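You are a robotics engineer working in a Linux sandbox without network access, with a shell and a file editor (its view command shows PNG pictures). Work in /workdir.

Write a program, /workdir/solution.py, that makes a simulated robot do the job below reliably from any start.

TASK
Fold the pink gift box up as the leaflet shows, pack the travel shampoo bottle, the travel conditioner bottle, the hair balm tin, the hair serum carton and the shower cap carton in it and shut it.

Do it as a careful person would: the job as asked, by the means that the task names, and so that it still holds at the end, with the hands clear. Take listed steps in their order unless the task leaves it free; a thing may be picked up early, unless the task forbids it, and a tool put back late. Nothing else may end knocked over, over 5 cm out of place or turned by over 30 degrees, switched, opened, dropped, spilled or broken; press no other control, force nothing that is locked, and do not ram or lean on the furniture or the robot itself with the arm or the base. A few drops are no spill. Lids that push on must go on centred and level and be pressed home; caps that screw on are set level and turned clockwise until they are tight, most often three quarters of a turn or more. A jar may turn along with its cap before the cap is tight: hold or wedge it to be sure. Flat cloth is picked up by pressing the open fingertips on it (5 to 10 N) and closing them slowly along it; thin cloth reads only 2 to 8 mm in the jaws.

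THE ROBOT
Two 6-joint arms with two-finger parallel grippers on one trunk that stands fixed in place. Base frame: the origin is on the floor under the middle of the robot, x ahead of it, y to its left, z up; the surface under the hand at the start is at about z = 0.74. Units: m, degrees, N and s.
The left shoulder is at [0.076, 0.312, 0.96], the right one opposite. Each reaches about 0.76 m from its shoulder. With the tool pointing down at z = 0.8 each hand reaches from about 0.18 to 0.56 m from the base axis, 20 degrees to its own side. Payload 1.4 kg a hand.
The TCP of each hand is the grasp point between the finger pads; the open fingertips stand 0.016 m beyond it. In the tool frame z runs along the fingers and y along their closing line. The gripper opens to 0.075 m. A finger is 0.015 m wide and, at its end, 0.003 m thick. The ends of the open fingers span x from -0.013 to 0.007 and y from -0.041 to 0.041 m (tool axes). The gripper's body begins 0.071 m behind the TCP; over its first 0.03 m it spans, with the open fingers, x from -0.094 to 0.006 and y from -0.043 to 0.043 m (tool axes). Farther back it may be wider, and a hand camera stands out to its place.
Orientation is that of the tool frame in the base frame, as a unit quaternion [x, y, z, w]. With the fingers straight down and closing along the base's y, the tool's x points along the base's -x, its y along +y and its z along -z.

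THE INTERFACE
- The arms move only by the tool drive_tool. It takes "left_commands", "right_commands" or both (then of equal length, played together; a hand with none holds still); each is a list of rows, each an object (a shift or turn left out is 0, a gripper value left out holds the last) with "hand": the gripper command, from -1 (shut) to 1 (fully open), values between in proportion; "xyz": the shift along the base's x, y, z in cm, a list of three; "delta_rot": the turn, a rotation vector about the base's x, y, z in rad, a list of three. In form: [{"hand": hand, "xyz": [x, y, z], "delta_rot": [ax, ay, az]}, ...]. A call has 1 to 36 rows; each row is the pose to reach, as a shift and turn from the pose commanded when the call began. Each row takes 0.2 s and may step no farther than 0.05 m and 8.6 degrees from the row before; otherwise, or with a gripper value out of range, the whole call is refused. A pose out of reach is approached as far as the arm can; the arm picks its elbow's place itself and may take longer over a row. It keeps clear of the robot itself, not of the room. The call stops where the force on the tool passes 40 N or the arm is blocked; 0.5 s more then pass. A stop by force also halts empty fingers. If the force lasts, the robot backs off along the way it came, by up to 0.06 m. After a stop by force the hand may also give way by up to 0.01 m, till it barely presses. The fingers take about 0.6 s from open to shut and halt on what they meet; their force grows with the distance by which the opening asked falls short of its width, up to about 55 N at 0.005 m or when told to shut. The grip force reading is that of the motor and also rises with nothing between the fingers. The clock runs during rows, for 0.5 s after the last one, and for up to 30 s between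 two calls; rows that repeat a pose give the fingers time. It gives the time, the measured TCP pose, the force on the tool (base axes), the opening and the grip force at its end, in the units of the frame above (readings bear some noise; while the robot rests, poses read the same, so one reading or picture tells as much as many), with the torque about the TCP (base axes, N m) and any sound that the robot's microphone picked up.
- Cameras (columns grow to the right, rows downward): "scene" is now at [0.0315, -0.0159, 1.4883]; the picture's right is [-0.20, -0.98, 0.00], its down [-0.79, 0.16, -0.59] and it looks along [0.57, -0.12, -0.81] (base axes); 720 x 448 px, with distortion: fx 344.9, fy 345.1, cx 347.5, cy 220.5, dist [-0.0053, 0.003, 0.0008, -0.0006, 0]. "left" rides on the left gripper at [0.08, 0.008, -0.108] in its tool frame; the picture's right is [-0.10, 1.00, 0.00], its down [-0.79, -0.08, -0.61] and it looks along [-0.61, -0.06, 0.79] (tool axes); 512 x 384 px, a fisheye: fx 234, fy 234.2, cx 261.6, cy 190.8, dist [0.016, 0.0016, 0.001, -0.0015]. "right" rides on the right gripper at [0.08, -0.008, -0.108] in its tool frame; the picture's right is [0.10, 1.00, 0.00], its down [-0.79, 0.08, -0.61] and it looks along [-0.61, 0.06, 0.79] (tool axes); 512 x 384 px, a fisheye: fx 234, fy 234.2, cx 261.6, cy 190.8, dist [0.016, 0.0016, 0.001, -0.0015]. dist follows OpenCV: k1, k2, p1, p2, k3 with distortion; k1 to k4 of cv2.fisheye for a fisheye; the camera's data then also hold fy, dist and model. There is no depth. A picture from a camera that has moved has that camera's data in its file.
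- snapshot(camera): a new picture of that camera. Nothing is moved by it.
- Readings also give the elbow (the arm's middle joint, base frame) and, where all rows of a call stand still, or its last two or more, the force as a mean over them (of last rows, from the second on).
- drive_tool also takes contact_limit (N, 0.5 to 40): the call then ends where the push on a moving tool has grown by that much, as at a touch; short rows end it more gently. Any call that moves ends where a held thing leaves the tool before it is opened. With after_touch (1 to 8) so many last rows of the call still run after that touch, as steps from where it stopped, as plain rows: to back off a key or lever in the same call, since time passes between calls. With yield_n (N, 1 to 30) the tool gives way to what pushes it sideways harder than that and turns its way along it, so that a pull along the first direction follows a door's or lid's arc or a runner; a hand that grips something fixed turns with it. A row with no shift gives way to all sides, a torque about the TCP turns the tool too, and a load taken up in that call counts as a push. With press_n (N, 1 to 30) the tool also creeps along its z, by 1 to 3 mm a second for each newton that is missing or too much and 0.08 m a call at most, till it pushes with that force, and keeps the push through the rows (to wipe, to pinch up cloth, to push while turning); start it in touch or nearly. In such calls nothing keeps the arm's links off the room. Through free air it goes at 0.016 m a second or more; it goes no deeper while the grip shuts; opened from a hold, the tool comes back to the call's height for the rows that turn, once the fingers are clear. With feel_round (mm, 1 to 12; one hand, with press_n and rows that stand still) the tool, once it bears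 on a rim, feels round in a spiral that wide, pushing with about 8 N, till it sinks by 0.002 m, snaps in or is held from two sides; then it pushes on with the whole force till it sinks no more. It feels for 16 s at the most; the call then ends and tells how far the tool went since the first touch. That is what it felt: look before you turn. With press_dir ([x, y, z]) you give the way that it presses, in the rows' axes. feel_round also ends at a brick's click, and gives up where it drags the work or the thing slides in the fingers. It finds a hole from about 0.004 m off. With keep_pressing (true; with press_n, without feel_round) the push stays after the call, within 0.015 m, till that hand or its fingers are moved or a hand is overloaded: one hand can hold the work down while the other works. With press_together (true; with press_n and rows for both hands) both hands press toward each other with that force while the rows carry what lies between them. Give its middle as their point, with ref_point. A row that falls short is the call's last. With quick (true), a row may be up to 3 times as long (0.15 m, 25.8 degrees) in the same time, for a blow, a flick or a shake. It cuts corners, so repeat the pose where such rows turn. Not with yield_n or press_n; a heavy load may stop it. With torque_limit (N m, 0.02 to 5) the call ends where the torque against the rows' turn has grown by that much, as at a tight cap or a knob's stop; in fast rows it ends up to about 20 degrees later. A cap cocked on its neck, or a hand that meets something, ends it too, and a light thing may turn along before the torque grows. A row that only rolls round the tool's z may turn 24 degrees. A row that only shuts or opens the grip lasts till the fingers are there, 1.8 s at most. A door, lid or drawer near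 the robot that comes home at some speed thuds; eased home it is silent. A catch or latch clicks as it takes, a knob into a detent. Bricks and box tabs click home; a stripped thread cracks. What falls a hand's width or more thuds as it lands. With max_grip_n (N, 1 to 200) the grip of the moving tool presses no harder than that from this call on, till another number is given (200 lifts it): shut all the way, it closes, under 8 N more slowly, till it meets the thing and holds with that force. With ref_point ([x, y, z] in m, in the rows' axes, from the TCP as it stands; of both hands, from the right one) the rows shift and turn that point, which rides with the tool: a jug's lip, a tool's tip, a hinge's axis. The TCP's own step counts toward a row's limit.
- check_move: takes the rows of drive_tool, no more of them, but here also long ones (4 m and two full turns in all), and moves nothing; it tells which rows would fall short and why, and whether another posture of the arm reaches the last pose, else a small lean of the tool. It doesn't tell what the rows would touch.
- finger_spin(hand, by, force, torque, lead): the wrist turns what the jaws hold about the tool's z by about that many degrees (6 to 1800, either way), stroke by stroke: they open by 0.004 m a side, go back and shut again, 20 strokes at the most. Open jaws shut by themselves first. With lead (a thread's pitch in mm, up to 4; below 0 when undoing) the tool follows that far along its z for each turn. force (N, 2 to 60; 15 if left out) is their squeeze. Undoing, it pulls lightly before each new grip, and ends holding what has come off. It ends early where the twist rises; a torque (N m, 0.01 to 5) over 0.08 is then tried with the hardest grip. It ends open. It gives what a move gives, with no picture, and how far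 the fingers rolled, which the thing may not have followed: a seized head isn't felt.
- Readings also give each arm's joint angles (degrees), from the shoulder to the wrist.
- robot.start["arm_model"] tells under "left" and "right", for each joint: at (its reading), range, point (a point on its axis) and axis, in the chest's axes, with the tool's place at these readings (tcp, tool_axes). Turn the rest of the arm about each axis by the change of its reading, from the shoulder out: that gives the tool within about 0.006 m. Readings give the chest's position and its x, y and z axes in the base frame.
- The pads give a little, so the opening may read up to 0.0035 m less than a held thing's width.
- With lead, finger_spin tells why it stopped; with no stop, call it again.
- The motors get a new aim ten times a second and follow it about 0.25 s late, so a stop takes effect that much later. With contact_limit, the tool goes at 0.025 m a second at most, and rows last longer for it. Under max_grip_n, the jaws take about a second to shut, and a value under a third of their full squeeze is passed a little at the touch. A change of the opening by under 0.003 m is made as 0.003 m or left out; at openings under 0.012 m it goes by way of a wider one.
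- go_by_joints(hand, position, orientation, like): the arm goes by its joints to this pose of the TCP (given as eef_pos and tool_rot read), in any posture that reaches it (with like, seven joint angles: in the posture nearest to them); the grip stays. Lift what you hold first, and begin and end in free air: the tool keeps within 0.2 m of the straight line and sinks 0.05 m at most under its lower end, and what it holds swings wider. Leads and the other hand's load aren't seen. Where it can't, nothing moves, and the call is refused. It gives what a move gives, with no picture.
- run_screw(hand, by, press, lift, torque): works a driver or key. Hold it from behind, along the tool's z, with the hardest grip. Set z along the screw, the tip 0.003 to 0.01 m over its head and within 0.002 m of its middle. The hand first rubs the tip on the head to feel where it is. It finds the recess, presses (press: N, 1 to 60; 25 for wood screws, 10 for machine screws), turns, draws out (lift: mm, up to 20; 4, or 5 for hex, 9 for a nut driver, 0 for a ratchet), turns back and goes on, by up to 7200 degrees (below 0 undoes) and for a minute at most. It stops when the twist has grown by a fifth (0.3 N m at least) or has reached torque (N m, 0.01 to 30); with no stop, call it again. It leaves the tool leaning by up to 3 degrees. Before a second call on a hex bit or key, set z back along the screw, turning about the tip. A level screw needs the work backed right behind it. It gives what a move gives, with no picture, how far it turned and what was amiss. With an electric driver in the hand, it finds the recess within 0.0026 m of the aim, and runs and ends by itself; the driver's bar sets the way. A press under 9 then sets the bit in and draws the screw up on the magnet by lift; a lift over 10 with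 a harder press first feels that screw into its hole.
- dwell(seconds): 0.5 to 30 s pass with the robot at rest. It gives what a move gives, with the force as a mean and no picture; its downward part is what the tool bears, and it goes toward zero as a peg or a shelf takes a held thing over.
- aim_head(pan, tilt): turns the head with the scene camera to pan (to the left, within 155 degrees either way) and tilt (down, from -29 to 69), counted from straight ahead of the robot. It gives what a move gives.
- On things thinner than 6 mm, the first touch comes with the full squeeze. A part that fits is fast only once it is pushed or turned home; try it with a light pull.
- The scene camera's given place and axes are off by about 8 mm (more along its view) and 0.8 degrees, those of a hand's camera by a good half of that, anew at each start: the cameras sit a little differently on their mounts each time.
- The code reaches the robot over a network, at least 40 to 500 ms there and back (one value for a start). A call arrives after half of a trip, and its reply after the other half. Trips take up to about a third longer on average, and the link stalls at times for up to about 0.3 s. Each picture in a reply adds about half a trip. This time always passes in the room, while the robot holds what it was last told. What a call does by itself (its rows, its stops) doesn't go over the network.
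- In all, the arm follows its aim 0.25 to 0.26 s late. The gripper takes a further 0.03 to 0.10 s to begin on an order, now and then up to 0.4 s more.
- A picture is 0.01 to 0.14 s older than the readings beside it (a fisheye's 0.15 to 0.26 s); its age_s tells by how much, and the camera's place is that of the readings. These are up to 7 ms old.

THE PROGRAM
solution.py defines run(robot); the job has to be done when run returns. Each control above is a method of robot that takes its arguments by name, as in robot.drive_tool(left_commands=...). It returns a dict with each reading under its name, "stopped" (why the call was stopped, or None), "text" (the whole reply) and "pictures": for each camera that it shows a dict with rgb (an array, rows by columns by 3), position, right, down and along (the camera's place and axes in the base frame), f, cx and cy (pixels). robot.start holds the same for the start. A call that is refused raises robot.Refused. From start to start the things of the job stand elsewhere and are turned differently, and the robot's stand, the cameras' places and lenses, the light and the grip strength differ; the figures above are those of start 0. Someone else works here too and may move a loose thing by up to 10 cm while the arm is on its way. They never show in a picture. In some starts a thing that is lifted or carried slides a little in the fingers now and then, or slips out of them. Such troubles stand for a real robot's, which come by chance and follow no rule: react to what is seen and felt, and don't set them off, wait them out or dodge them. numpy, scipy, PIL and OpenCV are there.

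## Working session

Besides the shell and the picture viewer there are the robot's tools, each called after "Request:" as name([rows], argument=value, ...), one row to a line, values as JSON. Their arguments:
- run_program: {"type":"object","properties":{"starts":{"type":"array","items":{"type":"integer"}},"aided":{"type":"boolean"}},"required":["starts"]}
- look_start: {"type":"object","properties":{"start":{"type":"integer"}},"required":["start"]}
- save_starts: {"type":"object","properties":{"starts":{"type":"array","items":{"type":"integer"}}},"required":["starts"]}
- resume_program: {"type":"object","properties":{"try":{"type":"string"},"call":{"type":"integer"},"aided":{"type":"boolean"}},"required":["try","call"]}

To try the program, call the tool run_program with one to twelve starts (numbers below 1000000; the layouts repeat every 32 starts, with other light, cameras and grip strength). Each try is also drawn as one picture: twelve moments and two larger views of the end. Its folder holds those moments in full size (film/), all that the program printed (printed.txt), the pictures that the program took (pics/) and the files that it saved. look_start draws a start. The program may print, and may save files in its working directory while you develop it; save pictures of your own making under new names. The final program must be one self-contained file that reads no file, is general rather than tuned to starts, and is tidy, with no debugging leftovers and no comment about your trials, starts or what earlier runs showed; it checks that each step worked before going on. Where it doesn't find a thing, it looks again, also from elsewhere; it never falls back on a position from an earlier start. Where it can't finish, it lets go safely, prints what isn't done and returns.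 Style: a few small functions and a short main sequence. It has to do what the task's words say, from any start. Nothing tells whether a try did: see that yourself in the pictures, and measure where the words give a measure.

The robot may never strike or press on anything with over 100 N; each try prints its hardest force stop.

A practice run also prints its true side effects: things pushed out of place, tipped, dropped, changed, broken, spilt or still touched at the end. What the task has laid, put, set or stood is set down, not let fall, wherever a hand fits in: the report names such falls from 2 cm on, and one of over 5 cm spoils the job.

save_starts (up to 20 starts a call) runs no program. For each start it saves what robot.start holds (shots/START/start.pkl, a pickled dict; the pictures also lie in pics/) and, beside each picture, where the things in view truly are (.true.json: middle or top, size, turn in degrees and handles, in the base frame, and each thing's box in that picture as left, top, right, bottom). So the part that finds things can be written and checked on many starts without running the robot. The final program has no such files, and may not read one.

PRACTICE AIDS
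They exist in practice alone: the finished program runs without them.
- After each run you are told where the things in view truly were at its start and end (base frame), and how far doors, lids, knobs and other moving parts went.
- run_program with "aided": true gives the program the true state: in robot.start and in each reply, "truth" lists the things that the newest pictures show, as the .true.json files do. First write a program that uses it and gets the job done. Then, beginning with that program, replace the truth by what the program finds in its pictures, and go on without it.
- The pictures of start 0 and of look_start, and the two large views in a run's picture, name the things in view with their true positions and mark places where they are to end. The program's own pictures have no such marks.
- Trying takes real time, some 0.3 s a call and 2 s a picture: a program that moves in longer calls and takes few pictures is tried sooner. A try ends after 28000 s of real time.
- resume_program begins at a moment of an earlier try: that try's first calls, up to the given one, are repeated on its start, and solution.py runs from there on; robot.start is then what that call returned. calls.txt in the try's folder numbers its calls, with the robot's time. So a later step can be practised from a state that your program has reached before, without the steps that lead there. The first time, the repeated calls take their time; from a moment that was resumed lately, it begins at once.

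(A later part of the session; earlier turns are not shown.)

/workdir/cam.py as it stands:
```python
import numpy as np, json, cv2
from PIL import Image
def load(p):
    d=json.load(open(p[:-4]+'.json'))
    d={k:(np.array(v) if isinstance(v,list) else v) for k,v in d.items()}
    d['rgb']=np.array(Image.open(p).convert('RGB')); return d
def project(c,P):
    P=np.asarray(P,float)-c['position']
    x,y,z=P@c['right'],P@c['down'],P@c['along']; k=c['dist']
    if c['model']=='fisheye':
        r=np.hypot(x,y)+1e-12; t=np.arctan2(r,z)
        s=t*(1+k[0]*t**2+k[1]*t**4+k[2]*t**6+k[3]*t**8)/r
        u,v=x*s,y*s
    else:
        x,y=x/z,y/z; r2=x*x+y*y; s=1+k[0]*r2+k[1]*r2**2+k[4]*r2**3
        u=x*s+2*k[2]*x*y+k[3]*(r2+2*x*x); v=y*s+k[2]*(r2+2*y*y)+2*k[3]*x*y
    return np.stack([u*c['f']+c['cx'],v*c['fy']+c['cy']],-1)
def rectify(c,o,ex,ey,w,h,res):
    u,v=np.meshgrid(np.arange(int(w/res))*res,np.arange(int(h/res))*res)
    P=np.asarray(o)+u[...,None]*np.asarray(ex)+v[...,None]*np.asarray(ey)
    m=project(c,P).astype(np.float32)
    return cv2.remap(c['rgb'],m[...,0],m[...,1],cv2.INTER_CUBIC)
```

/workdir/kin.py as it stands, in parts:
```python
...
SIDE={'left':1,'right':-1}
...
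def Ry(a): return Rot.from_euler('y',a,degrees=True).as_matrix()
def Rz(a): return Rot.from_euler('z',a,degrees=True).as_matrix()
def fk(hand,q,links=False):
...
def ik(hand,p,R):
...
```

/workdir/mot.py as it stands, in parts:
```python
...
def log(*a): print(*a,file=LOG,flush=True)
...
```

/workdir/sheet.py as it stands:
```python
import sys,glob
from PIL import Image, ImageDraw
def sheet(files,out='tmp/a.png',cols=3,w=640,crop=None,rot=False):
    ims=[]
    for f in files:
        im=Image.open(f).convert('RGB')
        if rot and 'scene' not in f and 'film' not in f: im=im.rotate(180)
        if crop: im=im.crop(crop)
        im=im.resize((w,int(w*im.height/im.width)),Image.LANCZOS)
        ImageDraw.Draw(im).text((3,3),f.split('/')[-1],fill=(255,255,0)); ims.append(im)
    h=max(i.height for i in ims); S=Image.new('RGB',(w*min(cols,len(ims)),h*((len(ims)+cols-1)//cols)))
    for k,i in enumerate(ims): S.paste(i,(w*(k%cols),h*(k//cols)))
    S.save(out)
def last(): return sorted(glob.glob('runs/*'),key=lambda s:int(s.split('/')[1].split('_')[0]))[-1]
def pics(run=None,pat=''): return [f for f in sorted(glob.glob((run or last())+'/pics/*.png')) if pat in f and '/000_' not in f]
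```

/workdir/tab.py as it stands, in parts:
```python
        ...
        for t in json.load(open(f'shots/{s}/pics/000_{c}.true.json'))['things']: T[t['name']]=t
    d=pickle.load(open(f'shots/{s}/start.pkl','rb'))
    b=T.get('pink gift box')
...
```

Request:
run_program(starts=[0,3], aided=true)

```text
start 0: the program ran to its end; ended at 118 s after 133 calls; force stops 0; side effects: none; picture: runs/009_start0/film.png
truly, at the start (base frame, m): pink gift box middle [0.461, -0.174, 0.741], turned 164.0 degrees; travel shampoo bottle middle [0.52, 0.21, 0.75], turned -56.0 degrees; pink gift box inside top [0.461, -0.176, 0.743], turned 164.0 degrees; travel conditioner bottle middle [0.324, 0.156, 0.75], turned 165.0 degrees; hair balm tin middle [0.475, 0.343, 0.75], turned 72.0 degrees; hair serum carton middle [0.641, 0.108, 0.75], turned 29.0 degrees; shower cap carton middle [0.51, 0.11, 0.749], turned -103.0 degrees; pink gift box right side middle [0.35, -0.141, 0.741], turned to 0.0 degrees (shut 90.0, open 0.0); pink gift box right front ear middle [0.381, -0.034, 0.741], turned to -0.0 degrees (shut 90.0, open 0.0); pink gift box right back ear middle [0.319, -0.248, 0.741], turned to 0.0 degrees (shut 90.0, open 0.0); pink gift box front wall middle [0.492, -0.067, 0.741], turned to -0.0 degrees (shut 90.0, open 0.0); pink gift box wall top middle [0.5, -0.04, 0.741], turned to -0.0 degrees (shut 90.0, open 0.0); pink gift box inner wall middle [0.508, -0.014, 0.741], turned to 0.0 degrees (shut 90.0, open 0.0); pink gift box back wall middle [0.43, -0.281, 0.741], turned to -0.0 degrees (shut 90.0, open 0.0); pink gift box right lid wing middle [0.298, -0.356, 0.741], turned to 0.0 degrees (shut 90.0, open 0.0); pink gift box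 left side middle [0.573, -0.207, 0.741], turned to 0.0 degrees (shut 90.0, open 0.0)
truly, at the end (base frame, m): pink gift box middle [0.461, -0.174, 0.741], turned 164.0 degrees; travel shampoo bottle middle [0.52, 0.21, 0.75], turned -56.0 degrees; pink gift box inside top [0.461, -0.176, 0.743], turned 164.0 degrees; travel conditioner bottle middle [0.324, 0.156, 0.75], turned 165.0 degrees; hair balm tin middle [0.475, 0.343, 0.75], turned 72.0 degrees; hair serum carton middle [0.641, 0.108, 0.75], turned 29.0 degrees; shower cap carton middle [0.51, 0.11, 0.749], turned -103.0 degrees; pink gift box right side middle [0.35, -0.141, 0.741], turned to 0.0 degrees (shut 90.0, open 0.0); pink gift box back wall middle [0.43, -0.281, 0.741], turned to -0.0 degrees (shut 90.0, open 0.0); pink gift box front wall middle [0.492, -0.067, 0.741], turned to -0.0 degrees (shut 90.0, open 0.0); pink gift box right back ear middle [0.319, -0.248, 0.741], turned to 0.0 degrees (shut 90.0, open 0.0); pink gift box left side middle [0.573, -0.207, 0.741], turned to 0.0 degrees (shut 90.0, open 0.0); pink gift box wall top middle [0.5, -0.04, 0.741], turned to -0.0 degrees (shut 90.0, open 0.0); pink gift box right front ear middle [0.381, -0.034, 0.741], turned to -0.0 degrees (shut 90.0, open 0.0); pink gift box left back ear middle [0.542, -0.313, 0.741], turned to 0.0 degrees (shut 90.0, open 0.0); pink gift box inner wall middle [0.508, -0.014, 0.741], turned to 0.0 degrees (shut 90.0, open 0.0)
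truly, parts that move: pink gift box right side turns from 90 (shut) to 0 (open) degrees: 0 at the start, 0 to 0 on the way, 0 at the end; pink gift box right front ear turns from 90 (shut) to 0 (open) degrees: -0 at the start, -0 to -0 on the way, -0 at the end; pink gift box right back ear turns from 90 (shut) to 0 (open) degrees: 0 at the start, 0 to 0 on the way, 0 at the end; pink gift box front wall turns from 90 (shut) to 0 (open) degrees: -0 at the start, -0 to -0 on the way, -0 at the end; pink gift box wall top turns from 90 (shut) to 0 (open) degrees: -0 at the start, -0 to -0 on the way, -0 at the end; pink gift box inner wall turns from 90 (shut) to 0 (open) degrees: 0 at the start, 0 to 0 on the way, 0 at the end; pink gift box back wall turns from 90 (shut) to 0 (open) degrees: -0 at the start, -0 to -0 on the way, -0 at the end; pink gift box right lid wing turns from 90 (shut) to 0 (open) degrees: 0 at the start, 0 to 0 on the way, 0 at the end

start 3: the program ran to its end; ended at 184 s after 133 calls; force stops 0; side effects: none; picture: runs/009_start3/film.png
truly, at the start (base frame, m): pink gift box middle [0.466, -0.191, 0.741], turned -169.0 degrees; travel shampoo bottle middle [0.433, 0.159, 0.75], turned -39.0 degrees; pink gift box inside top [0.467, -0.192, 0.743], turned -169.0 degrees; travel conditioner bottle middle [0.256, 0.093, 0.75], turned -95.0 degrees; hair balm tin middle [0.319, 0.217, 0.75], turned -7.0 degrees; hair serum carton middle [0.606, 0.055, 0.75], turned -70.0 degrees; shower cap carton middle [0.56, 0.261, 0.749], turned 174.0 degrees; pink gift box right front ear middle [0.331, -0.103, 0.741], turned to -0.0 degrees (shut 90.0, open 0.0); pink gift box right side middle [0.352, -0.213, 0.741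], turned to 0.0 degrees (shut 90.0, open 0.0); pink gift box front wall middle [0.445, -0.082, 0.741], turned to -0.0 degrees (shut 90.0, open 0.0); pink gift box wall top middle [0.439, -0.054, 0.741], turned to -0.0 degrees (shut 90.0, open 0.0); pink gift box inner wall middle [0.434, -0.027, 0.741], turned to -0.0 degrees (shut 90.0, open 0.0); pink gift box right back ear middle [0.374, -0.322, 0.741], turned to 0.0 degrees (shut 90.0, open 0.0); pink gift box left front ear middle [0.558, -0.058, 0.741], turned to -0.0 degrees (shut 90.0, open 0.0); pink gift box back wall middle [0.488, -0.3, 0.741], turned to -0.0 degrees (shut 90.0, open 0.0); pink gift box left side middle [0.58, -0.168, 0.741], turned to 0.0 degrees (shut 90.0, open 0.0)
truly, at the end (base frame, m): pink gift box middle [0.466, -0.191, 0.741], turned -169.0 degrees; travel shampoo bottle middle [0.433, 0.159, 0.75], turned -39.0 degrees; pink gift box inside top [0.467, -0.192, 0.743], turned -169.0 degrees; travel conditioner bottle middle [0.256, 0.093, 0.75], turned -95.0 degrees; hair balm tin middle [0.319, 0.217, 0.75], turned -7.0 degrees; hair serum carton middle [0.606, 0.055, 0.75], turned -70.0 degrees; shower cap carton middle [0.56, 0.261, 0.749], turned 174.0 degrees; pink gift box inner wall middle [0.434, -0.027, 0.741], turned to -0.0 degrees (shut 90.0, open 0.0); pink gift box wall top middle [0.439, -0.054, 0.741], turned to -0.0 degrees (shut 90.0, open 0.0); pink gift box front wall middle [0.445, -0.082, 0.741], turned to -0.0 degrees (shut 90.0, open 0.0); pink gift box right front ear middle [0.331, -0.103, 0.741], turned to -0.0 degrees (shut 90.0, open 0.0); pink gift box left front ear middle [0.558, -0.058, 0.741], turned to -0.0 degrees (shut 90.0, open 0.0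); pink gift box right side middle [0.352, -0.213, 0.741], turned to 0.0 degrees (shut 90.0, open 0.0); pink gift box left side middle [0.58, -0.168, 0.741], turned to 0.0 degrees (shut 90.0, open 0.0); pink gift box back wall middle [0.488, -0.3, 0.741], turned to -0.0 degrees (shut 90.0, open 0.0); pink gift box right back ear middle [0.374, -0.322, 0.741], turned to 0.0 degrees (shut 90.0, open 0.0)
truly, parts that move: pink gift box right front ear turns from 90 (shut) to 0 (open) degrees: -0 at the start, -0 to -0 on the way, -0 at the end; pink gift box right side turns from 90 (shut) to 0 (open) degrees: 0 at the start, 0 to 0 on the way, 0 at the end; pink gift box front wall turns from 90 (shut) to 0 (open) degrees: -0 at the start, -0 to -0 on the way, -0 at the end; pink gift box wall top turns from 90 (shut) to 0 (open) degrees: -0 at the start, -0 to -0 on the way, -0 at the end; pink gift box inner wall turns from 90 (shut) to 0 (open) degrees: -0 at the start, -0 to -0 on the way, -0 at the end; pink gift box right back ear turns from 90 (shut) to 0 (open) degrees: 0 at the start, 0 to 0 on the way, 0 at the end; pink gift box left front ear turns from 90 (shut) to 0 (open) degrees: -0 at the start, -0 to -0 on the way, -0 at the end; pink gift box back wall turns from 90 (shut) to 0 (open) degrees: -0 at the start, -0 to -0 on the way, -0 at the end
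```

```bash
cd /workdir
python3 -c "
from sheet import *
from cam import *
p=pics('runs/009_start0','left')[1:4];print(p)
ims=[]
for f in p[:3]:
    c=load(f); y=-0.03
    im=rectify(c,[0.45,y if f!=p[0] else 0.008,1.0],[-1,0,0],[0,0,-1],0.2,0.16,0.00032)
    im=(255*(im/255.)**0.6).astype('uint8')
    for k in range(0,21): cv2.line(im,(int(k*31.25),0),(int(k*31.25),8),(255,0,0)); cv2.line(im,(0,int(k*31.25)),(8,int(k*31.25)),(255,0,0))
    ims.append(im)
Image.fromarray(np.hstack(ims)).save('tmp/a.png')"
```

```text
['runs/009_start0/pics/006_left.png', 'runs/009_start0/pics/009_left.png', 'runs/009_start0/pics/011_left.png']
```

View /workdir/tmp/a.png

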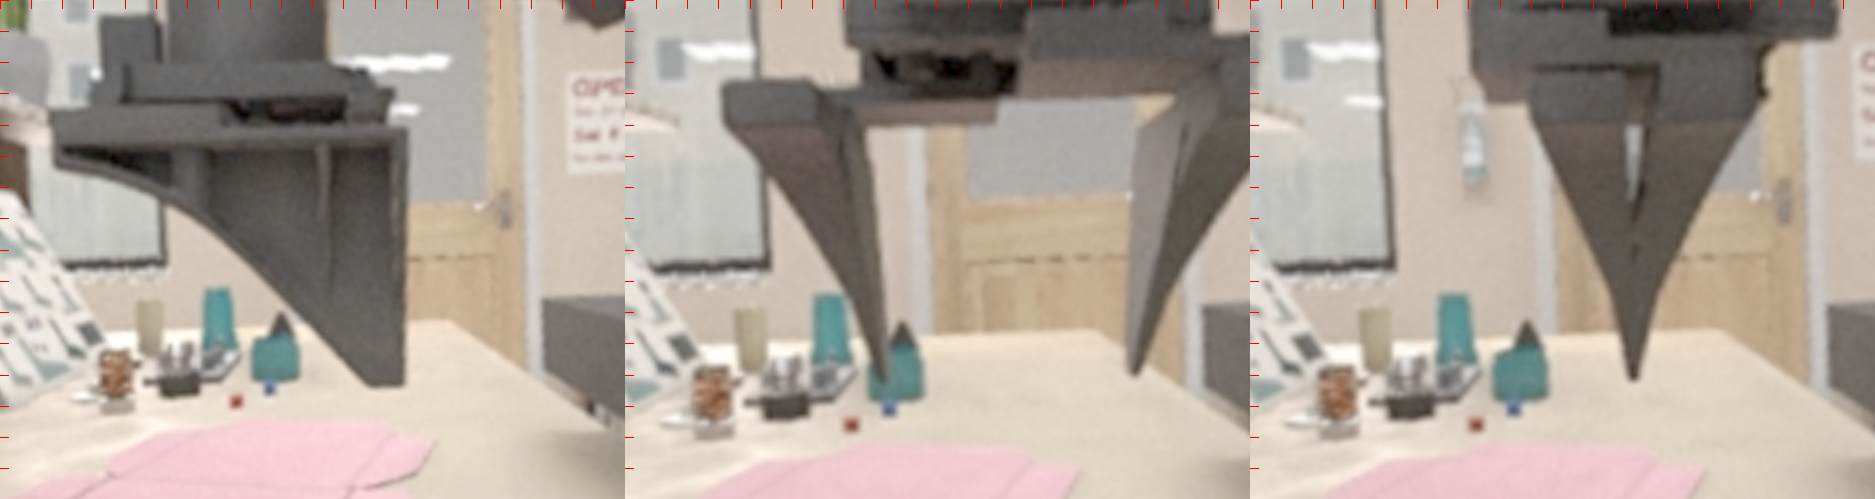

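```bash
cd /workdir
cat > calib.py <<'E'
import pickle,numpy as np,cv2,sys
from scipy.optimize import least_squares
from scipy.ndimage import map_coordinates,gaussian_filter1d
from kin import *
from cam import *
np.set_printoptions(precision=4,suppress=True,linewidth=200)
V0=np.array([[0,.189],[.035,.189],[.035,.191],[.07,.191],[.07,.189],[.087,.189],[.087,.1425],[.0945,.142],[.130,.142],[.139,.125],[.139,.0833],[.141,.0833],[.141,-.0833],[.139,-.0833],[.139,-.121],[.128,-.138],[.094,-.138],
 [.0885,-.141],[.105,-.150],[.119,-.166],[.128,-.186],[.128,-.274],[.0885,-.287],[.0865,-.2985],[.081,-.2985],[.07,-.338],[0,-.338]])
USE=[0,2,4,5,7,8,9,11,13,14,15,17,18,19,20,21,24,25]
CRE=[((.0915,.08),(.0915,-.08)),((.08,.0867),(0,.0867)),((.08,-.0866),(0,-.0866)),((.08,-.1356),(0,-.1356)),((.0873,-.15),(.0873,-.28)),((.07,-.2985),(0,-.2985)),((.1,.0833),(.135,.0833)),((.1,-.0833),(.135,-.0833))]
def samples(V):
    P=[];N=[];I=[]
    for k,(a,b) in enumerate([(V[i],V[i+1]) for i in USE]+[np.array(c) for c in CRE]):
        L=np.linalg.norm(b-a); d=(b-a)/L; n=np.array([-d[1],d[0]])
        for t in np.linspace(.003,L-.003,max(2,int(L/.005))):
            for s in (1,-1): P.append((a+d*t)*[s,1]);N.append(n*[s,1]);I.append(k)
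    return np.c_[P,np.zeros(len(P))],np.c_[N,np.zeros(len(P))],np.array(I)
def moved(c,x):
    R=Rot.from_rotvec(x[3:]).as_matrix(); d=dict(c); d['position']=c['position']+x[:3]
    for k in('right','down','along'): d[k]=R@c[k]
    return d
TH=0.0028
def fit(c,o,B,V,rs=(40,25,12,6,4,4)):
    im=c['rgb'].astype(float); M=cv2.GaussianBlur(im[...,0]+im[...,2]-2*im[...,1],(0,0),.7); L=cv2.GaussianBlur(im.mean(2),(0,0),.7); x=np.zeros(6)
    P,N,I=samples(V); cre=I>=len(USE)
    for r in rs:
        cc=moved(c,x); W=o+P@B.T; Nw=N@B.T
        facing=(((cc['position']-W)*Nw).sum(1)>0)&~cre
        W=W+np.outer(~facing,[0,0,TH])
        u=project(cc,W); tn=project(cc,W+np.cross(Nw,[0,0,1])*1e-3)-u; n=np.c_[-tn[:,1],tn[:,0]]; n/=np.linalg.norm(n,axis=1)[:,None]
        g=((project(cc,W+Nw*1e-3)-u)*n).sum(1); n*=np.sign(g)[:,None]; g=abs(g)
        s=np.arange(-r-4,r+4.01,.25); Q=u[:,None]+s[None,:,None]*n[:,None]
        m=map_coordinates(M,[Q[...,1],Q[...,0]],order=1); l=map_coordinates(L,[Q[...,1],Q[...,0]],order=1)
        lo=np.minimum(l[:,:-32],l[:,32:])>0.45*np.median(L[M>35])
        e=-gaussian_filter1d(m,4,order=1,axis=1)[:,16:-16]*4*lo
        e2=gaussian_filter1d(l,6,order=2,axis=1)[:,16:-16]*16*lo*(m[:,16:-16]>25)*12
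        e[cre]=e2[cre] if r<10 else 0
        k=e.argmax(1); ok=(e.max(1)>6)&(k>0)&(k<e.shape[1]-1)&(np.hypot(u[:,0]-c['cx'],u[:,1]-c['cy'])<250)&(u[:,1]>5)&(u[:,1]<290)
        T=u+n*s[16:-16][k][:,None]
        f=lambda y:((project(moved(c,y),W[ok])-T[ok])*n[ok]).sum(1)
        x=least_squares(lambda y:np.r_[f(y),y[:3]/.02,y[3:]/.1],x,loss='cauchy',f_scale=r/6).x
    res=f(x)
    return x,dict(I=I[ok],P=P[ok],res=-res/g[ok],px=res,g=g[ok],facing=facing[ok],W=W[ok],cp=cc['position'])
def frame(T):
    b=T['box']; a=np.array(T['lid flap']['pivot'])-T['inner wall']['pivot'] if 'lid flap' in T else np.array(T['back wall']['pivot'])-T['inner wall']['pivot']
    return np.array([*b['centre'][:2],.74]),Rz(np.degrees(np.arctan2(-a[1],-a[0]))-90)
if __name__=='__main__':
    out=[];allr=[]
    for run in ['009_start0','009_start3']:
        D,T=pickle.load(open(f'runs/{run}/data.pkl','rb')); o,B=frame(T)
        for h,c,r in D[2:]:
            x,i=fit(c,o,B,V0); out.append((run,h,moved(c,x),c,r,o,B,x,i)); allr.append(i)
            print(h,(x[:3]*1000).round(1),np.degrees(x[3:]).round(1),len(i['I']),np.median(abs(i['px'])).round(2))
    pickle.dump(out,open('tmp/fits.pkl','wb'))
E
python3 calib.py | awk 'NR%3==0'
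```

```text
right [-1.9  2.  -3.6] [ 1.4 -1.1 -0.6] 232 0.25
right [-3.6 -5.8 -1.6] [ 0.2 -1.7  0.4] 366 0.25
right [-4.8 -4.  -3. ] [ 0.2 -2.1 -0.1] 295 0.26
right [-1.3 -2.4  1.5] [ 0.8 -1.6  0.2] 345 0.25
right [-4.5 -4.  -0.1] [ 0.8 -1.4  0.5] 321 0.25
right [-9.9 -2.1 -0.6] [-0.2 -2.4  0.3] 344 0.26
left [ -9.9  -5.  -13.7] [ 2.2 -2.5 -1.4] 195 0.26
left [ -2.6 -14.6   3.5] [ 2.3 -3.  -0.7] 425 0.25
left [ -8.3  -2.  -18.6] [ 1.9 -3.  -1.1] 316 0.27
left [ -8.   -1.5 -15.8] [ 2.3 -2.6 -1.4] 318 0.26
right [ 8.7 -7.5 -5.5] [-0.9  2.6 -1.9] 190 0.3
right [ 3.9  0.7 -2.5] [ 0.9  2.6 -1. ] 434 0.25
right [ 6.8 -2.1 -0.8] [-0.2  1.9 -1.4] 320 0.25
right [ 5.2  0.2 -3.2] [ 1.7  2.  -0.6] 321 0.25
right [0. 0. 0.] [0. 0. 0.] 36 3.0
right [ 4.7 -5.7 -1.7] [-1.7  2.3 -1. ] 228 0.25
left [24.6 13.9 -9.6] [ 4.8  4.5 -1.7] 449 0.25
left [14.9 22.6 -9.5] [ 4.5  3.5 -1.3] 493 0.25
left [ 9.3 26.  -9.5] [ 5.4  3.4 -1.2] 447 0.25
left [ 3.3 14.1 -8.7] [ 5.7  4.4 -1.3] 369 0.25
```

```bash
cd /workdir; cat > calib2.py <<'E'
from calib import *
F=pickle.load(open('tmp/fits.pkl','rb'))
F=[f for f in F if len(f[-1]['I'])>150 and np.median(abs(f[-1]['px']))<.4]
cat=lambda k:np.concatenate([f[-1][k] for f in F])
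I,res,fa,g,P=cat('I'),cat('res'),cat('facing'),cat('g'),cat('P')
for k in np.unique(I):
    m=(I==k)&(g>.5); e=(V0[USE[k]],V0[USE[k]+1]) if k<len(USE) else CRE[k-len(USE)]
    d=np.array(e[1])-e[0]; t=(np.c_[abs(P[:,0]),P[:,1]]-e[0])@d/(d@d)
    md=lambda q:f'{np.median(res[q]):5.2f}' if q.sum()>3 else '  -  '
    print(k,e[0],e[1],m.sum(),'facing',md(m&fa),'away',md(m&~fa),'| 1st',md(m&(t<.5)),'2nd',md(m&(t>=.5)),'| +x',md(m&(P[:,0]>0)),'-x',md(m&(P[:,0]<0)))
def grav(h,q):
    p,R,(sh,el,w,p6)=fk(h,q,True); s=SIDE[h]; H=Rz(-s*q[0]); C=H@Ry(q[1]+q[2]+q[3])
    pts=[((sh+el)/2,1.2),((el+w)/2,1.0),((w+p6)/2,.45),(p6,.4),(p6+R@[0.005,0,.08],.7)]
    ax=[(sh,H[:,1],0),(el,H[:,1],1),(w,H[:,1],2),(p6,-s*C[:,0],3),(p6,-s*R[:,2],4)]
    return np.array([0]+[sum(np.cross(c-o,[0,0,-9.81*m])@a for c,m in pts[k:]) for o,a,k in ax])
for mode in ['off','off+flex','off+flex+base']:
  print(mode)
  for run in ['009_start0','009_start3']:
    for h in SIDE:
        G=[f for f in F if f[0]==run and f[1]==h]
        def resid(x):
            out=[]
            for _,_,ct,c,r,o,B,_,_ in G:
                p=np.array(r[h+'_eef_pos']);R=Rot.from_quat(r[h+'_tool_rot']).as_matrix(); q=np.delete(r[h+'_joint angles'],2)
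                p0,R0=fk(h,q); dq=x[:6]+(x[12:17]@np.eye(6)[1:]*grav(h,q) if 'flex' in mode else 0)
                p1,R1=fk(h,q+dq); Cn=np.stack([c['right'],c['down'],c['along']],1); Ct=np.stack([ct['right'],ct['down'],ct['along']],1)
                cp=p1+R1@(R0.T@(c['position']-p0)+x[6:9]/1000); Cm=R1@Rot.from_rotvec(x[9:12],degrees=True).as_matrix()@R0.T@Cn
                if 'base' in mode:
                    Q=Rot.from_rotvec([*x[17:19],0],degrees=True).as_matrix(); cp=Q@(cp-[.06,.3*SIDE[h],.96])+[.06,.3*SIDE[h],.96]+x[19:22]/1000; Cm=Q@Cm
                out.append(np.r_[(cp-ct['position'])*1000,Rot.from_matrix(Cm@Ct.T).as_rotvec(degrees=True)*4])
            return np.array(out)
        s=least_squares(lambda x:np.r_[resid(x).ravel(),x*.05],np.zeros(22),loss='soft_l1'); r=resid(s.x)
        print(run,h,len(G),'rms',np.sqrt((r**2).mean(0)).round(1),'\n   ',s.x.round(1))
E
python3 calib2.py
```

```text
0 [0.    0.189] [0.035 0.189] 320 facing -0.01 away  0.01 | 1st  0.00 2nd  0.01 | +x  0.02 -x -0.01
1 [0.035 0.191] [0.07  0.191] 307 facing  0.99 away  0.86 | 1st  0.95 2nd  0.84 | +x  1.10 -x  0.73
2 [0.07  0.189] [0.087 0.189] 125 facing  0.01 away -0.22 | 1st -0.02 2nd -0.04 | +x  0.02 -x -0.28
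3 [0.087 0.189] [0.087  0.1425] 381 facing  0.42 away  0.49 | 1st -0.23 2nd  1.12 | +x  0.40 -x  0.54
4 [0.0945 0.142 ] [0.13  0.142] 332 facing -0.02 away  0.72 | 1st  0.36 2nd  0.34 | +x  0.80 -x  0.25
5 [0.13  0.142] [0.139 0.125] 91 facing -0.85 away -0.84 | 1st -0.78 2nd -1.00 | +x -0.56 -x -0.86
6 [0.139 0.125] [0.139  0.0833] 294 facing  0.01 away  0.00 | 1st  0.00 2nd  0.01 | +x  0.01 -x  0.01
7 [0.141  0.0833] [ 0.141  -0.0833] 1406 facing -0.23 away -0.25 | 1st -0.21 2nd -0.28 | +x -0.33 -x -0.22
8 [ 0.139  -0.0833] [ 0.139 -0.121] 263 facing -0.26 away -0.02 | 1st -0.20 2nd -0.27 | +x -0.31 -x -0.23
9 [ 0.139 -0.121] [ 0.128 -0.138] 116 facing -0.01 away  0.02 | 1st -0.49 2nd  0.44 | +x -0.01 -x  0.02
10 [ 0.128 -0.138] [ 0.094 -0.138] 223 facing  0.11 away  0.81 | 1st  0.58 2nd  0.45 | +x  0.63 -x  0.46
11 [ 0.0885 -0.141 ] [ 0.105 -0.15 ] 130 facing -0.78 away  0.73 | 1st -0.02 2nd  0.44 | +x  0.37 -x -0.03
12 [ 0.105 -0.15 ] [ 0.119 -0.166] 172 facing -0.86 away -0.23 | 1st -0.01 2nd -0.84 | +x -0.42 -x -0.33
13 [ 0.119 -0.166] [ 0.128 -0.186] 162 facing -1.38 away -0.44 | 1st -0.98 2nd -0.37 | +x -0.55 -x -0.88
14 [ 0.128 -0.186] [ 0.128 -0.274] 482 facing -0.19 away  0.06 | 1st  0.03 2nd  0.01 | +x  0.02 -x  0.01
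15 [ 0.128 -0.274] [ 0.0885 -0.287 ] 122 facing   -   away  2.20 | 1st  1.63 2nd  2.76 | +x  2.15 -x  2.31
16 [ 0.081  -0.2985] [ 0.07  -0.338] 154 facing  0.53 away  0.87 | 1st  0.89 2nd  0.65 | +x  0.78 -x  0.87
17 [ 0.07  -0.338] [ 0.    -0.338] 240 facing   -   away  0.04 | 1st  0.03 2nd  0.04 | +x  0.03 -x  0.29
18 (0.0915, 0.08) (0.0915, -0.08) 1766 facing   -   away  0.35 | 1st  0.37 2nd  0.33 | +x  0.34 -x  0.37
19 (0.08, 0.0867) (0, 0.0867) 944 facing   -   away  0.02 | 1st -0.10 2nd  0.11 | +x  0.25 -x -0.01
20 (0.08, -0.0866) (0, -0.0866) 800 facing   -   away -0.29 | 1st -0.29 2nd -0.29 | +x -0.66 -x -0.02
21 (0.08, -0.1356) (0, -0.1356) 748 facing   -   away  0.32 | 1st  0.39 2nd  0.31 | +x  0.44 -x  0.24
22 (0.0873, -0.15) (0.0873, -0.28) 987 facing   -   away -0.29 | 1st -0.30 2nd -0.26 | +x -0.39 -x -0.25
23 (0.07, -0.2985) (0, -0.2985) 276 facing   -   away -0.40 | 1st -0.33 2nd -0.59 | +x -0.40 -x -0.40
24 (0.1, 0.0833) (0.135, 0.0833) 380 facing   -   away -1.02 | 1st -1.36 2nd -0.88 | +x -0.85 -x -1.54
25 (0.1, -0.0833) (0.135, -0.0833) 304 facing   -   away  0.63 | 1st  0.81 2nd  0.57 | +x  0.41 -x  0.84
offTraceback (most recent call last):
  File "/workdir/calib2.py", line 32, in <module>
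    s=least_squares(lambda x:np.r_[resid(x).ravel(),x*.05],np.zeros(22),loss='soft_l1'); r=resid(s.x)
    return func(*args, **kwargs)
    vector_fun = VectorFunction(
        fun_wrapped,
    ...<6 lines>...
        workers=workers
    )
    self._update_fun()
    ~~~~~~~~~~~~~~~~^^
    self.f = self.fun_wrapped(xp_copy(self.x))
             ~~~~~~~~~~~~~~~~^^^^^^^^^^^^^^^^^
    return np.atleast_1d(self.fun(x))
                         ~~~~~~~~^^^
    return self.f(x, *self.args, **self.kwargs)
           ~~~~~~^^^^^^^^^^^^^^^^^^^^^^^^^^^^^^
  File "/workdir/calib2.py", line 32, in <lambda>
    s=least_squares(lambda x:np.r_[resid(x).ravel(),x*.05],np.zeros(22),loss='soft_l1'); r=resid(s.x)
                                   ~~~~~^^^
  File "/workdir/calib2.py", line 24, in resid
    p=np.array(r[h+'_eef_pos']);R=Rot.from_quat(r[h+'_tool_rot']).as_matrix(); q=np.delete(r[h+'_joint angles'],2)
               ~^^^^^^^^^^^^^^
KeyError: 'left_eef_pos'
```

```bash
cd /workdir; python3 - <<'E'
s=open('mot.py').read()
s=s.replace("        s.r=r\n","        s.r={**s.r,**r}\n")
open('mot.py','w').write(s)
s=open('calib2.py').read()
s=s.replace("p=np.array(r[h+'_eef_pos']);R=Rot.from_quat(r[h+'_tool_rot']).as_matrix(); q=np.delete(r[h+'_joint angles'],2)","p,R,q=r")
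s=s.replace("for k in np.unique(I):","for k in []:")
s=s.replace("for mode in","""def toolof(f):
    run,h,ct,c=f[:4]; d=pickle.load(open(f"shots/{run.split('start')[1]}/start.pkl",'rb')); c0=d['pictures'][h]
    ax=lambda c:np.stack([c['right'],c['down'],c['along']],1)
    R0=Rot.from_quat(d[h+'_tool_rot']).as_matrix(); R=Rot.from_matrix(ax(c)@ax(c0).T@R0).as_matrix(); p=c['position']-R@R0.T@(c0['position']-d[h+'_eef_pos'])
    return p,R,ik(h,p,R)
F=[(*f[:4],toolof(f),*f[5:]) for f in F]; F=[f for f in F if f[4][2] is not None]
for mode in""")
open('calib2.py','w').write(s)
E
time python3 calib2.py
```

```text
off
009_start0 left 12 rms [1.3 1.6 1.7 1.1 0.8 0.8] 
    [ 1.4  0.3  0.1 -0.4  3.4 -2.  -5.5  0.9  5.5 -0.   0.1 -0.7  0.   0.   0.   0.   0.   0.   0.   0.   0.   0. ]
009_start0 right 16 rms [1.9 1.3 1.3 1.5 1.3 0.9] 
    [ 0.1 -1.1  2.1 -2.6 -0.  -1.4 -1.4 -1.2 -3.  -0.3 -0.1  1.4  0.   0.   0.   0.   0.   0.   0.   0.   0.   0. ]
009_start3 left 12 rms [3.3 3.5 1.1 1.4 4.9 1.5] 
    [-2.1  3.4 -4.8  7.6 -0.9 -2.6  6.8  1.1 -2.   0.   0.3  1.1  0.   0.   0.   0.   0.   0.   0.   0.   0.   0. ]
009_start3 right 16 rms [3.6 4.  2.3 2.3 2.2 0.8] 
    [-0.5  1.8 -2.4  3.4 -0.2 -0.4 -2.7 -0.5  4.1 -0.2 -0.7  1.   0.   0.   0.   0.   0.   0.   0.   0.   0.   0. ]
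off+flex
009_start0 left 12 rms [1.1 1.5 1.6 1.1 0.6 0.8] 
    [ 1.4 -1.3  1.7 -1.   3.4 -2.  -5.4  0.9  6.1 -0.1  0.1 -0.7  0.1 -0.3  0.8  0.6 -7.5  0.   0.   0.   0.   0. ]
009_start0 right 16 rms [1.6 1.5 0.8 0.9 0.9 1. ] 
    [ 0.2 -2.4  2.1 -2.4  0.  -1.5 -1.2 -1.3 -1.8 -0.3 -0.1  1.4  0.1 -0.   0.6  1.2  3.2  0.   0.   0.   0.   0. ]
009_start3 left 12 rms [2.2 3.  1.  2.6 2.8 1.5] 
    [-2.2  3.3 -2.2  5.4 -1.1 -2.7  7.   1.1 -1.6 -0.1  0.2  1.1  0.  -0.5  3.1 -2.3 -3.1  0.   0.   0.   0.   0. ]
009_start3 right 16 rms [3.4 4.1 1.8 1.9 2.5 0.8] 
    [-0.5  3.4 -4.6  3.4 -0.2 -0.4 -2.6 -0.4  3.6 -0.3 -0.7  0.9 -0.1  0.4  0.   0.8  3.8  0.   0.   0.   0.   0. ]
off+flex+base
009_start0 left 12 rms [0.6 0.8 0.5 0.3 0.3 0.6] 
    [ 0.6 -1.5  0.5  0.2  2.5 -2.3 -5.5  1.1  3.6 -0.   0.1 -0.8  0.1 -0.1  0.6  0.5 -2.5  0.1 -0.9 -4.2 -6.3 -9.5]
009_start0 right 16 rms [0.7 1.1 0.4 0.6 0.8 0.6] 
    [ 0.1 -1.5  0.8 -1.  -0.4 -1.5 -0.8 -1.4 -2.2 -0.4 -0.1  1.5  0.1 -0.1  0.8  1.4  5.7 -0.4 -0.7 -5.3 -0.4 -4.3]
009_start3 left 12 rms [2.2 0.7 1.1 1.  2.8 0.9] 
    [-0.4  2.1 -0.8  5.4 -0.9 -1.   7.6  0.5 -4.9 -0.3  0.2  0.9  0.  -0.   0.7 -0.1 -4.8  0.  -0.9 19.3  2.2 -0.9]
009_start3 right 16 rms [1.6 0.9 1.8 0.6 2.  0.4] 
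    [ -0.4  -1.    0.8   3.8  -0.7  -0.3  -1.6  -0.5   3.   -0.2  -0.4   1.    0.2  -0.2   0.9   1.4   0.9  -0.2  -1.8  11.8   0.7 -10.9]
real	1m42.545s
user	1m42.058s
sys	0m0.279s
```

```bash
cd /workdir; python3 - <<'E'
s=open('calib2.py').read()
s=s[:s.index("for mode in")]
s+='''
def jac(h,q):
    p,R,(sh,el,w,p6)=fk(h,q,True); s=SIDE[h]; H=Rz(-s*q[0]); C=H@Ry(q[1]+q[2]+q[3])
    return [(np.array([.06,.3*s,.96]),np.array([0,0,-s])),(sh,H[:,1]),(el,H[:,1]),(w,H[:,1]),(p6,-s*C[:,0]),(p6,-s*R[:,2])]
k=np.pi/180
for mode in ['base','base flex','base play','base flex play','flex play','base flex play scale']:
  print(mode)
  for run in ['009_start0','009_start3']:
    for h in SIDE:
        A=[];Y=[];Tq=[]
        for _,_,ct,c,(p,R,q),o,B,x,_ in [f for f in F if f[0]==run and f[1]==h]:
            cp=c['position']+x[:3]/2; col=lambda o,a:np.r_[np.cross(a,cp-o)*k*1000,a*4]
            J=np.array([col(o,a) for o,a in jac(h,q)]).T; t=grav(h,q); Tq.append(t)
            M=np.block([[R,np.zeros((3,3))],[np.zeros((3,3)),R*4]])
            Bs=np.array([col(np.array([.06,.3*SIDE[h],.96]),a) for a in np.eye(3)[:2]]+list(np.eye(6)[:3])).T
            A.append(np.hstack([J,M,Bs*('base' in mode),(J*t)[:,1:]*('flex' in mode),(J*np.tanh(t/.03))[:,1:]*('play' in mode),J*(q-[0,40,100,30,90,0])/100*('scale' in mode)])); Y.append(np.r_[x[:3]*1000,np.degrees(x[3:])*4])
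        A=np.vstack(A);Y=np.hstack(Y); sd=np.r_[[2]*6,[4]*3,[.5]*3,[1]*2,[8]*3,.3,.3,1,1,3,[1]*5,[1]*6]
        x=np.linalg.solve(A.T@A/.25+np.diag(sd**-2.),A.T@Y/.25); r=(A@x-Y).reshape(-1,6)
        print(run[-1],h[0],np.sqrt((r**2).mean(0)).round(1),'off',x[:6].round(1),'base',x[12:17].round(1),'flex',x[17:22].round(1),'play',x[22:27].round(1),x[27:].round(1) if 'scale' in mode else '')
print(np.array(Tq).round(2).T)
'''
open('calib2.py','w').write(s)
E
time python3 calib2.py
```

```text
base
0 l [0.6 0.8 0.6 0.5 0.6 0.7] off [ 0.4  0.6 -0.1 -0.2  2.3 -1.6] base [ 0.3 -0.8 -6.  -6.1 -2.4] flex [0. 0. 0. 0. 0.] play [0. 0. 0. 0. 0.] 
0 r [0.9 1.1 0.9 1.3 1.2 0.7] off [ 0.1 -0.   0.5 -1.7 -0.4 -0.1] base [-0.3 -0.4 -5.3 -0.6 -0.7] flex [0. 0. 0. 0. 0.] play [0. 0. 0. 0. 0.] 
3 l [2.1 1.3 1.2 0.6 2.5 1. ] off [-0.1  2.9 -0.8  5.4 -1.1 -1.9] base [-0.1 -1.5 22.1  3.8  1.6] flex [0. 0. 0. 0. 0.] play [0. 0. 0. 0. 0.] 
3 r [1.8 1.2 1.8 1.3 2.2 0.7] off [-0.5  1.4  0.3  2.7 -0.5  0.6] base [ 0.2 -1.5 10.8  1.4 -4. ] flex [0. 0. 0. 0. 0.] play [0. 0. 0. 0. 0.] 
base flex
0 l [0.6 0.8 0.5 0.4 0.3 0.6] off [ 0.5 -1.   0.2  0.1  2.4 -1.6] base [ 0.1 -0.9 -4.9 -6.3 -7.6] flex [ 0.1 -0.   0.5  0.4 -1.7] play [0. 0. 0. 0. 0.] 
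0 r [0.7 1.  0.5 0.6 0.7 0.6] off [ 0.1 -1.4  0.7 -1.1 -0.4 -0.2] base [-0.4 -0.6 -5.1 -0.4 -3.7] flex [ 0.1 -0.1  0.7  1.4  3.5] play [0. 0. 0. 0. 0.] 
3 l [2.1 1.  1.1 1.  2.2 1.1] off [-0.4  2.   0.4  5.3 -1.2 -2.1] base [ 0.  -1.1 19.2  3.1 -0.7] flex [ 0.1 -0.4  1.1 -1.5 -0.9] play [0. 0. 0. 0. 0.] 
3 r [1.5 0.8 1.6 0.8 1.8 0.4] off [-0.4 -2.   1.3  4.3 -0.6  0.7] base [ -0.1  -1.6  12.2   1.1 -12.9] flex [ 0.2 -0.3  1.   1.2  3.4] play [0. 0. 0. 0. 0.] 
base play
0 l [0.6 0.8 0.6 0.4 0.6 0.6] off [ 0.5  0.7 -0.1 -0.2  2.3 -1.6] base [ 0.  -1.  -5.9 -6.  -2.5] flex [0. 0. 0. 0. 0.] play [ 0.2 -0.  -0.   0.1 -0. ] 
0 r [0.7 1.  0.7 0.7 1.  0.6] off [ 0.2  0.1  0.3 -1.7 -0.3 -0.1] base [-0.3 -0.6 -5.5 -0.8 -0.4] flex [0. 0. 0. 0. 0.] play [0.  0.1 0.3 0.3 0.2] 
3 l [2.1 1.3 1.2 0.6 2.5 0.9] off [-0.   2.4 -0.7  3.9 -1.  -1.9] base [-0.3 -1.6 22.3  4.   1.4] flex [0. 0. 0. 0. 0.] play [ 0.6 -0.2  1.6  0.1 -0.1] 
3 r [1.7 1.2 1.8 0.9 1.9 0.6] off [-0.4  1.   0.1  2.9 -0.4  0.7] base [ 0.1 -1.5 10.7  0.8 -3.8] flex [0. 0. 0. 0. 0.] play [0.3 0.  0.3 0.3 0.2] 
base flex play
0 l [0.6 0.8 0.5 0.3 0.3 0.6] off [ 0.5 -0.7  0.1  0.   2.4 -1.6] base [ 0.1 -0.9 -4.8 -6.3 -7.7] flex [ 0.1 -0.   0.5 -0.  -0. ] play [-0.2  0.   0.   0.1 -0.1] 
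0 r [0.7 1.  0.4 0.6 0.8 0.5] off [ 0.1 -1.1  0.5 -1.1 -0.4 -0.1] base [-0.4 -0.6 -5.1 -0.5 -3.7] flex [ 0.1 -0.1  0.4  1.1  0.7] play [-0.3  0.1  0.2  0.1  0.2] 
3 l [2.1 0.9 1.1 1.1 1.9 1. ] off [-0.4  2.1  0.8  4.  -1.1 -2.1] base [-0.5 -1.6 19.1  3.4 -1.8] flex [ 0.1 -0.5  1.3 -3.4 -0.1] play [ 0.5  0.2  1.4  0.5 -0. ] 
3 r [1.5 0.8 1.6 0.8 1.7 0.5] off [-0.4 -1.5  0.8  4.3 -0.6  0.8] base [ -0.1  -1.6  12.2   0.7 -12.5] flex [ 0.2 -0.3  0.5  0.6 -0.1] play [-0.4  0.2  0.3  0.1  0.2] 
flex play
0 l [1.2 1.4 1.5 1.  0.7 0.9] off [ 1.4 -0.9  0.8 -0.8  3.4 -1.3] base [0. 0. 0. 0. 0.] flex [ 0.1 -0.1  0.8  0.3  0.1] play [-0.2  0.2 -0.2  0.  -0.3] 
0 r [1.5 1.5 0.9 0.9 0.8 0.9] off [ 0.2 -1.9  1.3 -2.4  0.  -0.1] base [0. 0. 0. 0. 0.] flex [0.1 0.1 0.1 1.1 1.2] play [-0.5  0.3  0.2  0.1 -0. ] 
3 l [2.2 2.6 1.2 2.5 2.2 1.7] off [-2.2  2.6 -0.8  4.  -1.3 -4.3] base [0. 0. 0. 0. 0.] flex [ 0.1 -0.8  3.4 -5.3 -0.3] play [ 0.6 -0.2  1.2  0.5 -0. ] 
3 r [3.1 4.  2.1 1.8 2.2 0.9] off [-0.6  2.3 -2.5  3.5 -0.2  0.9] base [0. 0. 0. 0. 0.] flex [-0.1  0.1 -0.2  1.1 -0.4] play [ 0.6 -0.6  0.4  0.1  0.3] 
base flex play scale
0 l [0.6 0.8 0.5 0.3 0.3 0.5] off [ 0.5 -0.4 -0.2 -0.   2.4 -1.6] base [ 0.1 -0.9 -4.9 -6.1 -7.3] flex [ 0.1  0.   0.6 -0.3  0. ] play [-0.1 -0.1 -0.   0.1 -0.2] [ 0.1  0.6  0.4  0.3 -0.3 -0.1]
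0 r [0.7 1.  0.4 0.6 0.7 0.5] off [ 0.2 -1.   0.7 -1.4 -0.4 -0.1] base [-0.3 -0.6 -5.4 -0.6 -3. ] flex [ 0.1 -0.2  1.   0.7  0.4] play [-0.2  0.2  0.2  0.1  0.1] [-0.1 -0.1  0.1  1.2 -0.3 -0.1]
3 l [2.1 0.9 0.9 1.  1.8 1.1] off [-0.5  3.8  1.   2.9 -1.1 -2. ] base [-0.6 -1.7 19.3  3.   1.9] flex [-0.1 -0.5  2.4 -2.4 -0.2] play [ 1.   0.3  1.   0.5 -0.4] [ 0.3  1.4  0.1  1.9  1.  -0.2]
3 r [1.4 0.8 1.5 0.8 1.3 0.5] off [-0.3  1.7  0.4  3.  -0.5  0.9] base [-0.  -1.5 12.1  0.3 -6.9] flex [-0.2 -0.   1.  -0.2 -0.1] play [0.4 0.1 0.3 0.1 0.2] [-0.3  3.3 -0.   1.7 -0.7 -0.1]
[[ 0.    0.    0.    0.    0.    0.    0.    0.    0.    0.    0.    0.    0.    0.    0.    0.  ]
 [ 7.17  8.43 10.96  4.79  5.89 12.79 11.21  9.02 12.6  11.4   7.35 10.6  10.75  9.48 10.88  8.16]
 [ 4.55  3.34  5.    4.66  4.48  5.37  5.17  4.03  5.16  5.01  4.38  5.13  4.58  4.57  4.26  4.67]
 [ 0.61 -0.71 -0.02  0.83  0.69  0.3   0.47 -0.33  0.34 -0.04  0.4   0.78 -0.41  0.17 -0.6   0.23]
 [-0.12 -0.22 -0.03  0.    0.29 -0.2  -0.32  0.18 -0.35 -0.08 -0.14  0.18  0.01 -0.06 -0.11  0.18]
 [-0.01 -0.02 -0.    0.02 -0.02  0.    0.01 -0.01  0.01  0.    0.01  0.02  0.01  0.   -0.   -0.01]]
real	0m2.283s
user	0m2.009s
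sys	0m0.312s
```

```bash
cd /workdir
cat > fing.py <<'E'
from calib import *
def camtool(c,r,h):
    R=Rot.from_quat(r[h+'_tool_rot']).as_matrix(); d=dict(c); d['position']=R.T@(c['position']-r[h+'_eef_pos'])
    for k in('right','down','along'): d[k]=R.T@c[k]
    return d
C={}
for s in range(32):
    d=pickle.load(open(f'shots/{s}/start.pkl','rb'))
    for h in SIDE: C[s,h]=camtool(d['pictures'][h],d,h)
for h in SIDE:
    for k in('position','right','down','along'): print(h,k,np.mean([C[s,h][k] for s in range(32)],0).round(5),np.std([C[s,h][k] for s in range(32)],0).round(4))
print([(C[s,'left']['f'],C[s,'left']['cx'],C[s,'left']['cy']) for s in range(5)])
def edges(a):
    E=[]
    for s in(1,-1):
        for h in np.arange(.002,.04,.002):
            E.append(([.006,s*(.0375+np.interp(h,[0,.01,.02,.03,.04],a[:5])),.016-h],[0,s,0],[0,0,1]))
            E.append(([-a[5]-a[6]*h,s*(.0375+a[7]+a[8]*h),.016-h],[0,-s,0],[a[6],0,1]))
        E+=[([.006,s*.0385,.016+a[9]],[1,0,1],[0,1,0])]*3
    return [np.array(e,float) for e in zip(*E)]
a0=np.array([.002,.0038,.0056,.008,.0115,.006,.93,0,0,0])
if __name__=='__main__':
  ims=[]
  for s in [0,3,5,7]:
    c=C[s,'right']; im=cv2.resize(c['rgb'][140:240,170:360],None,fx=5,fy=5,interpolation=cv2.INTER_CUBIC)
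    for u in project(c,edges(a0)[0]): cv2.circle(im,tuple(((u-[170,140]+.5)*5).astype(int)),2,(0,255,0),-1)
    ims.append(im)
  Image.fromarray(np.vstack([np.hstack(ims[:2]),np.hstack(ims[2:])])).resize((1425,750)).save('tmp/a.png')
E
python3 fing.py
```

```text
left position [ 0.0797  0.0079 -0.1074] [0.0007 0.0004 0.0007]
left right [-0.0976  0.9952  0.0001] [0.001  0.0001 0.0009]
left down [-0.7871 -0.0771 -0.612 ] [0.0006 0.0011 0.0008]
left along [-0.6091 -0.0598  0.7909] [0.0008 0.0008 0.0006]
right position [ 0.0798 -0.0078 -0.1079] [0.0005 0.0005 0.0002]
right right [ 0.0974  0.9953 -0.    ] [0.0011 0.0001 0.0011]
right down [-0.787   0.077  -0.6121] [0.0007 0.0011 0.0009]
right along [-0.6092  0.0597  0.7908] [0.0009 0.0012 0.0007]
[(234.0, 261.6, 190.8), (234.0, 261.6, 190.8), (234.0, 261.6, 190.8), (234.0, 261.6, 190.8), (234.0, 261.6, 190.8)]
```

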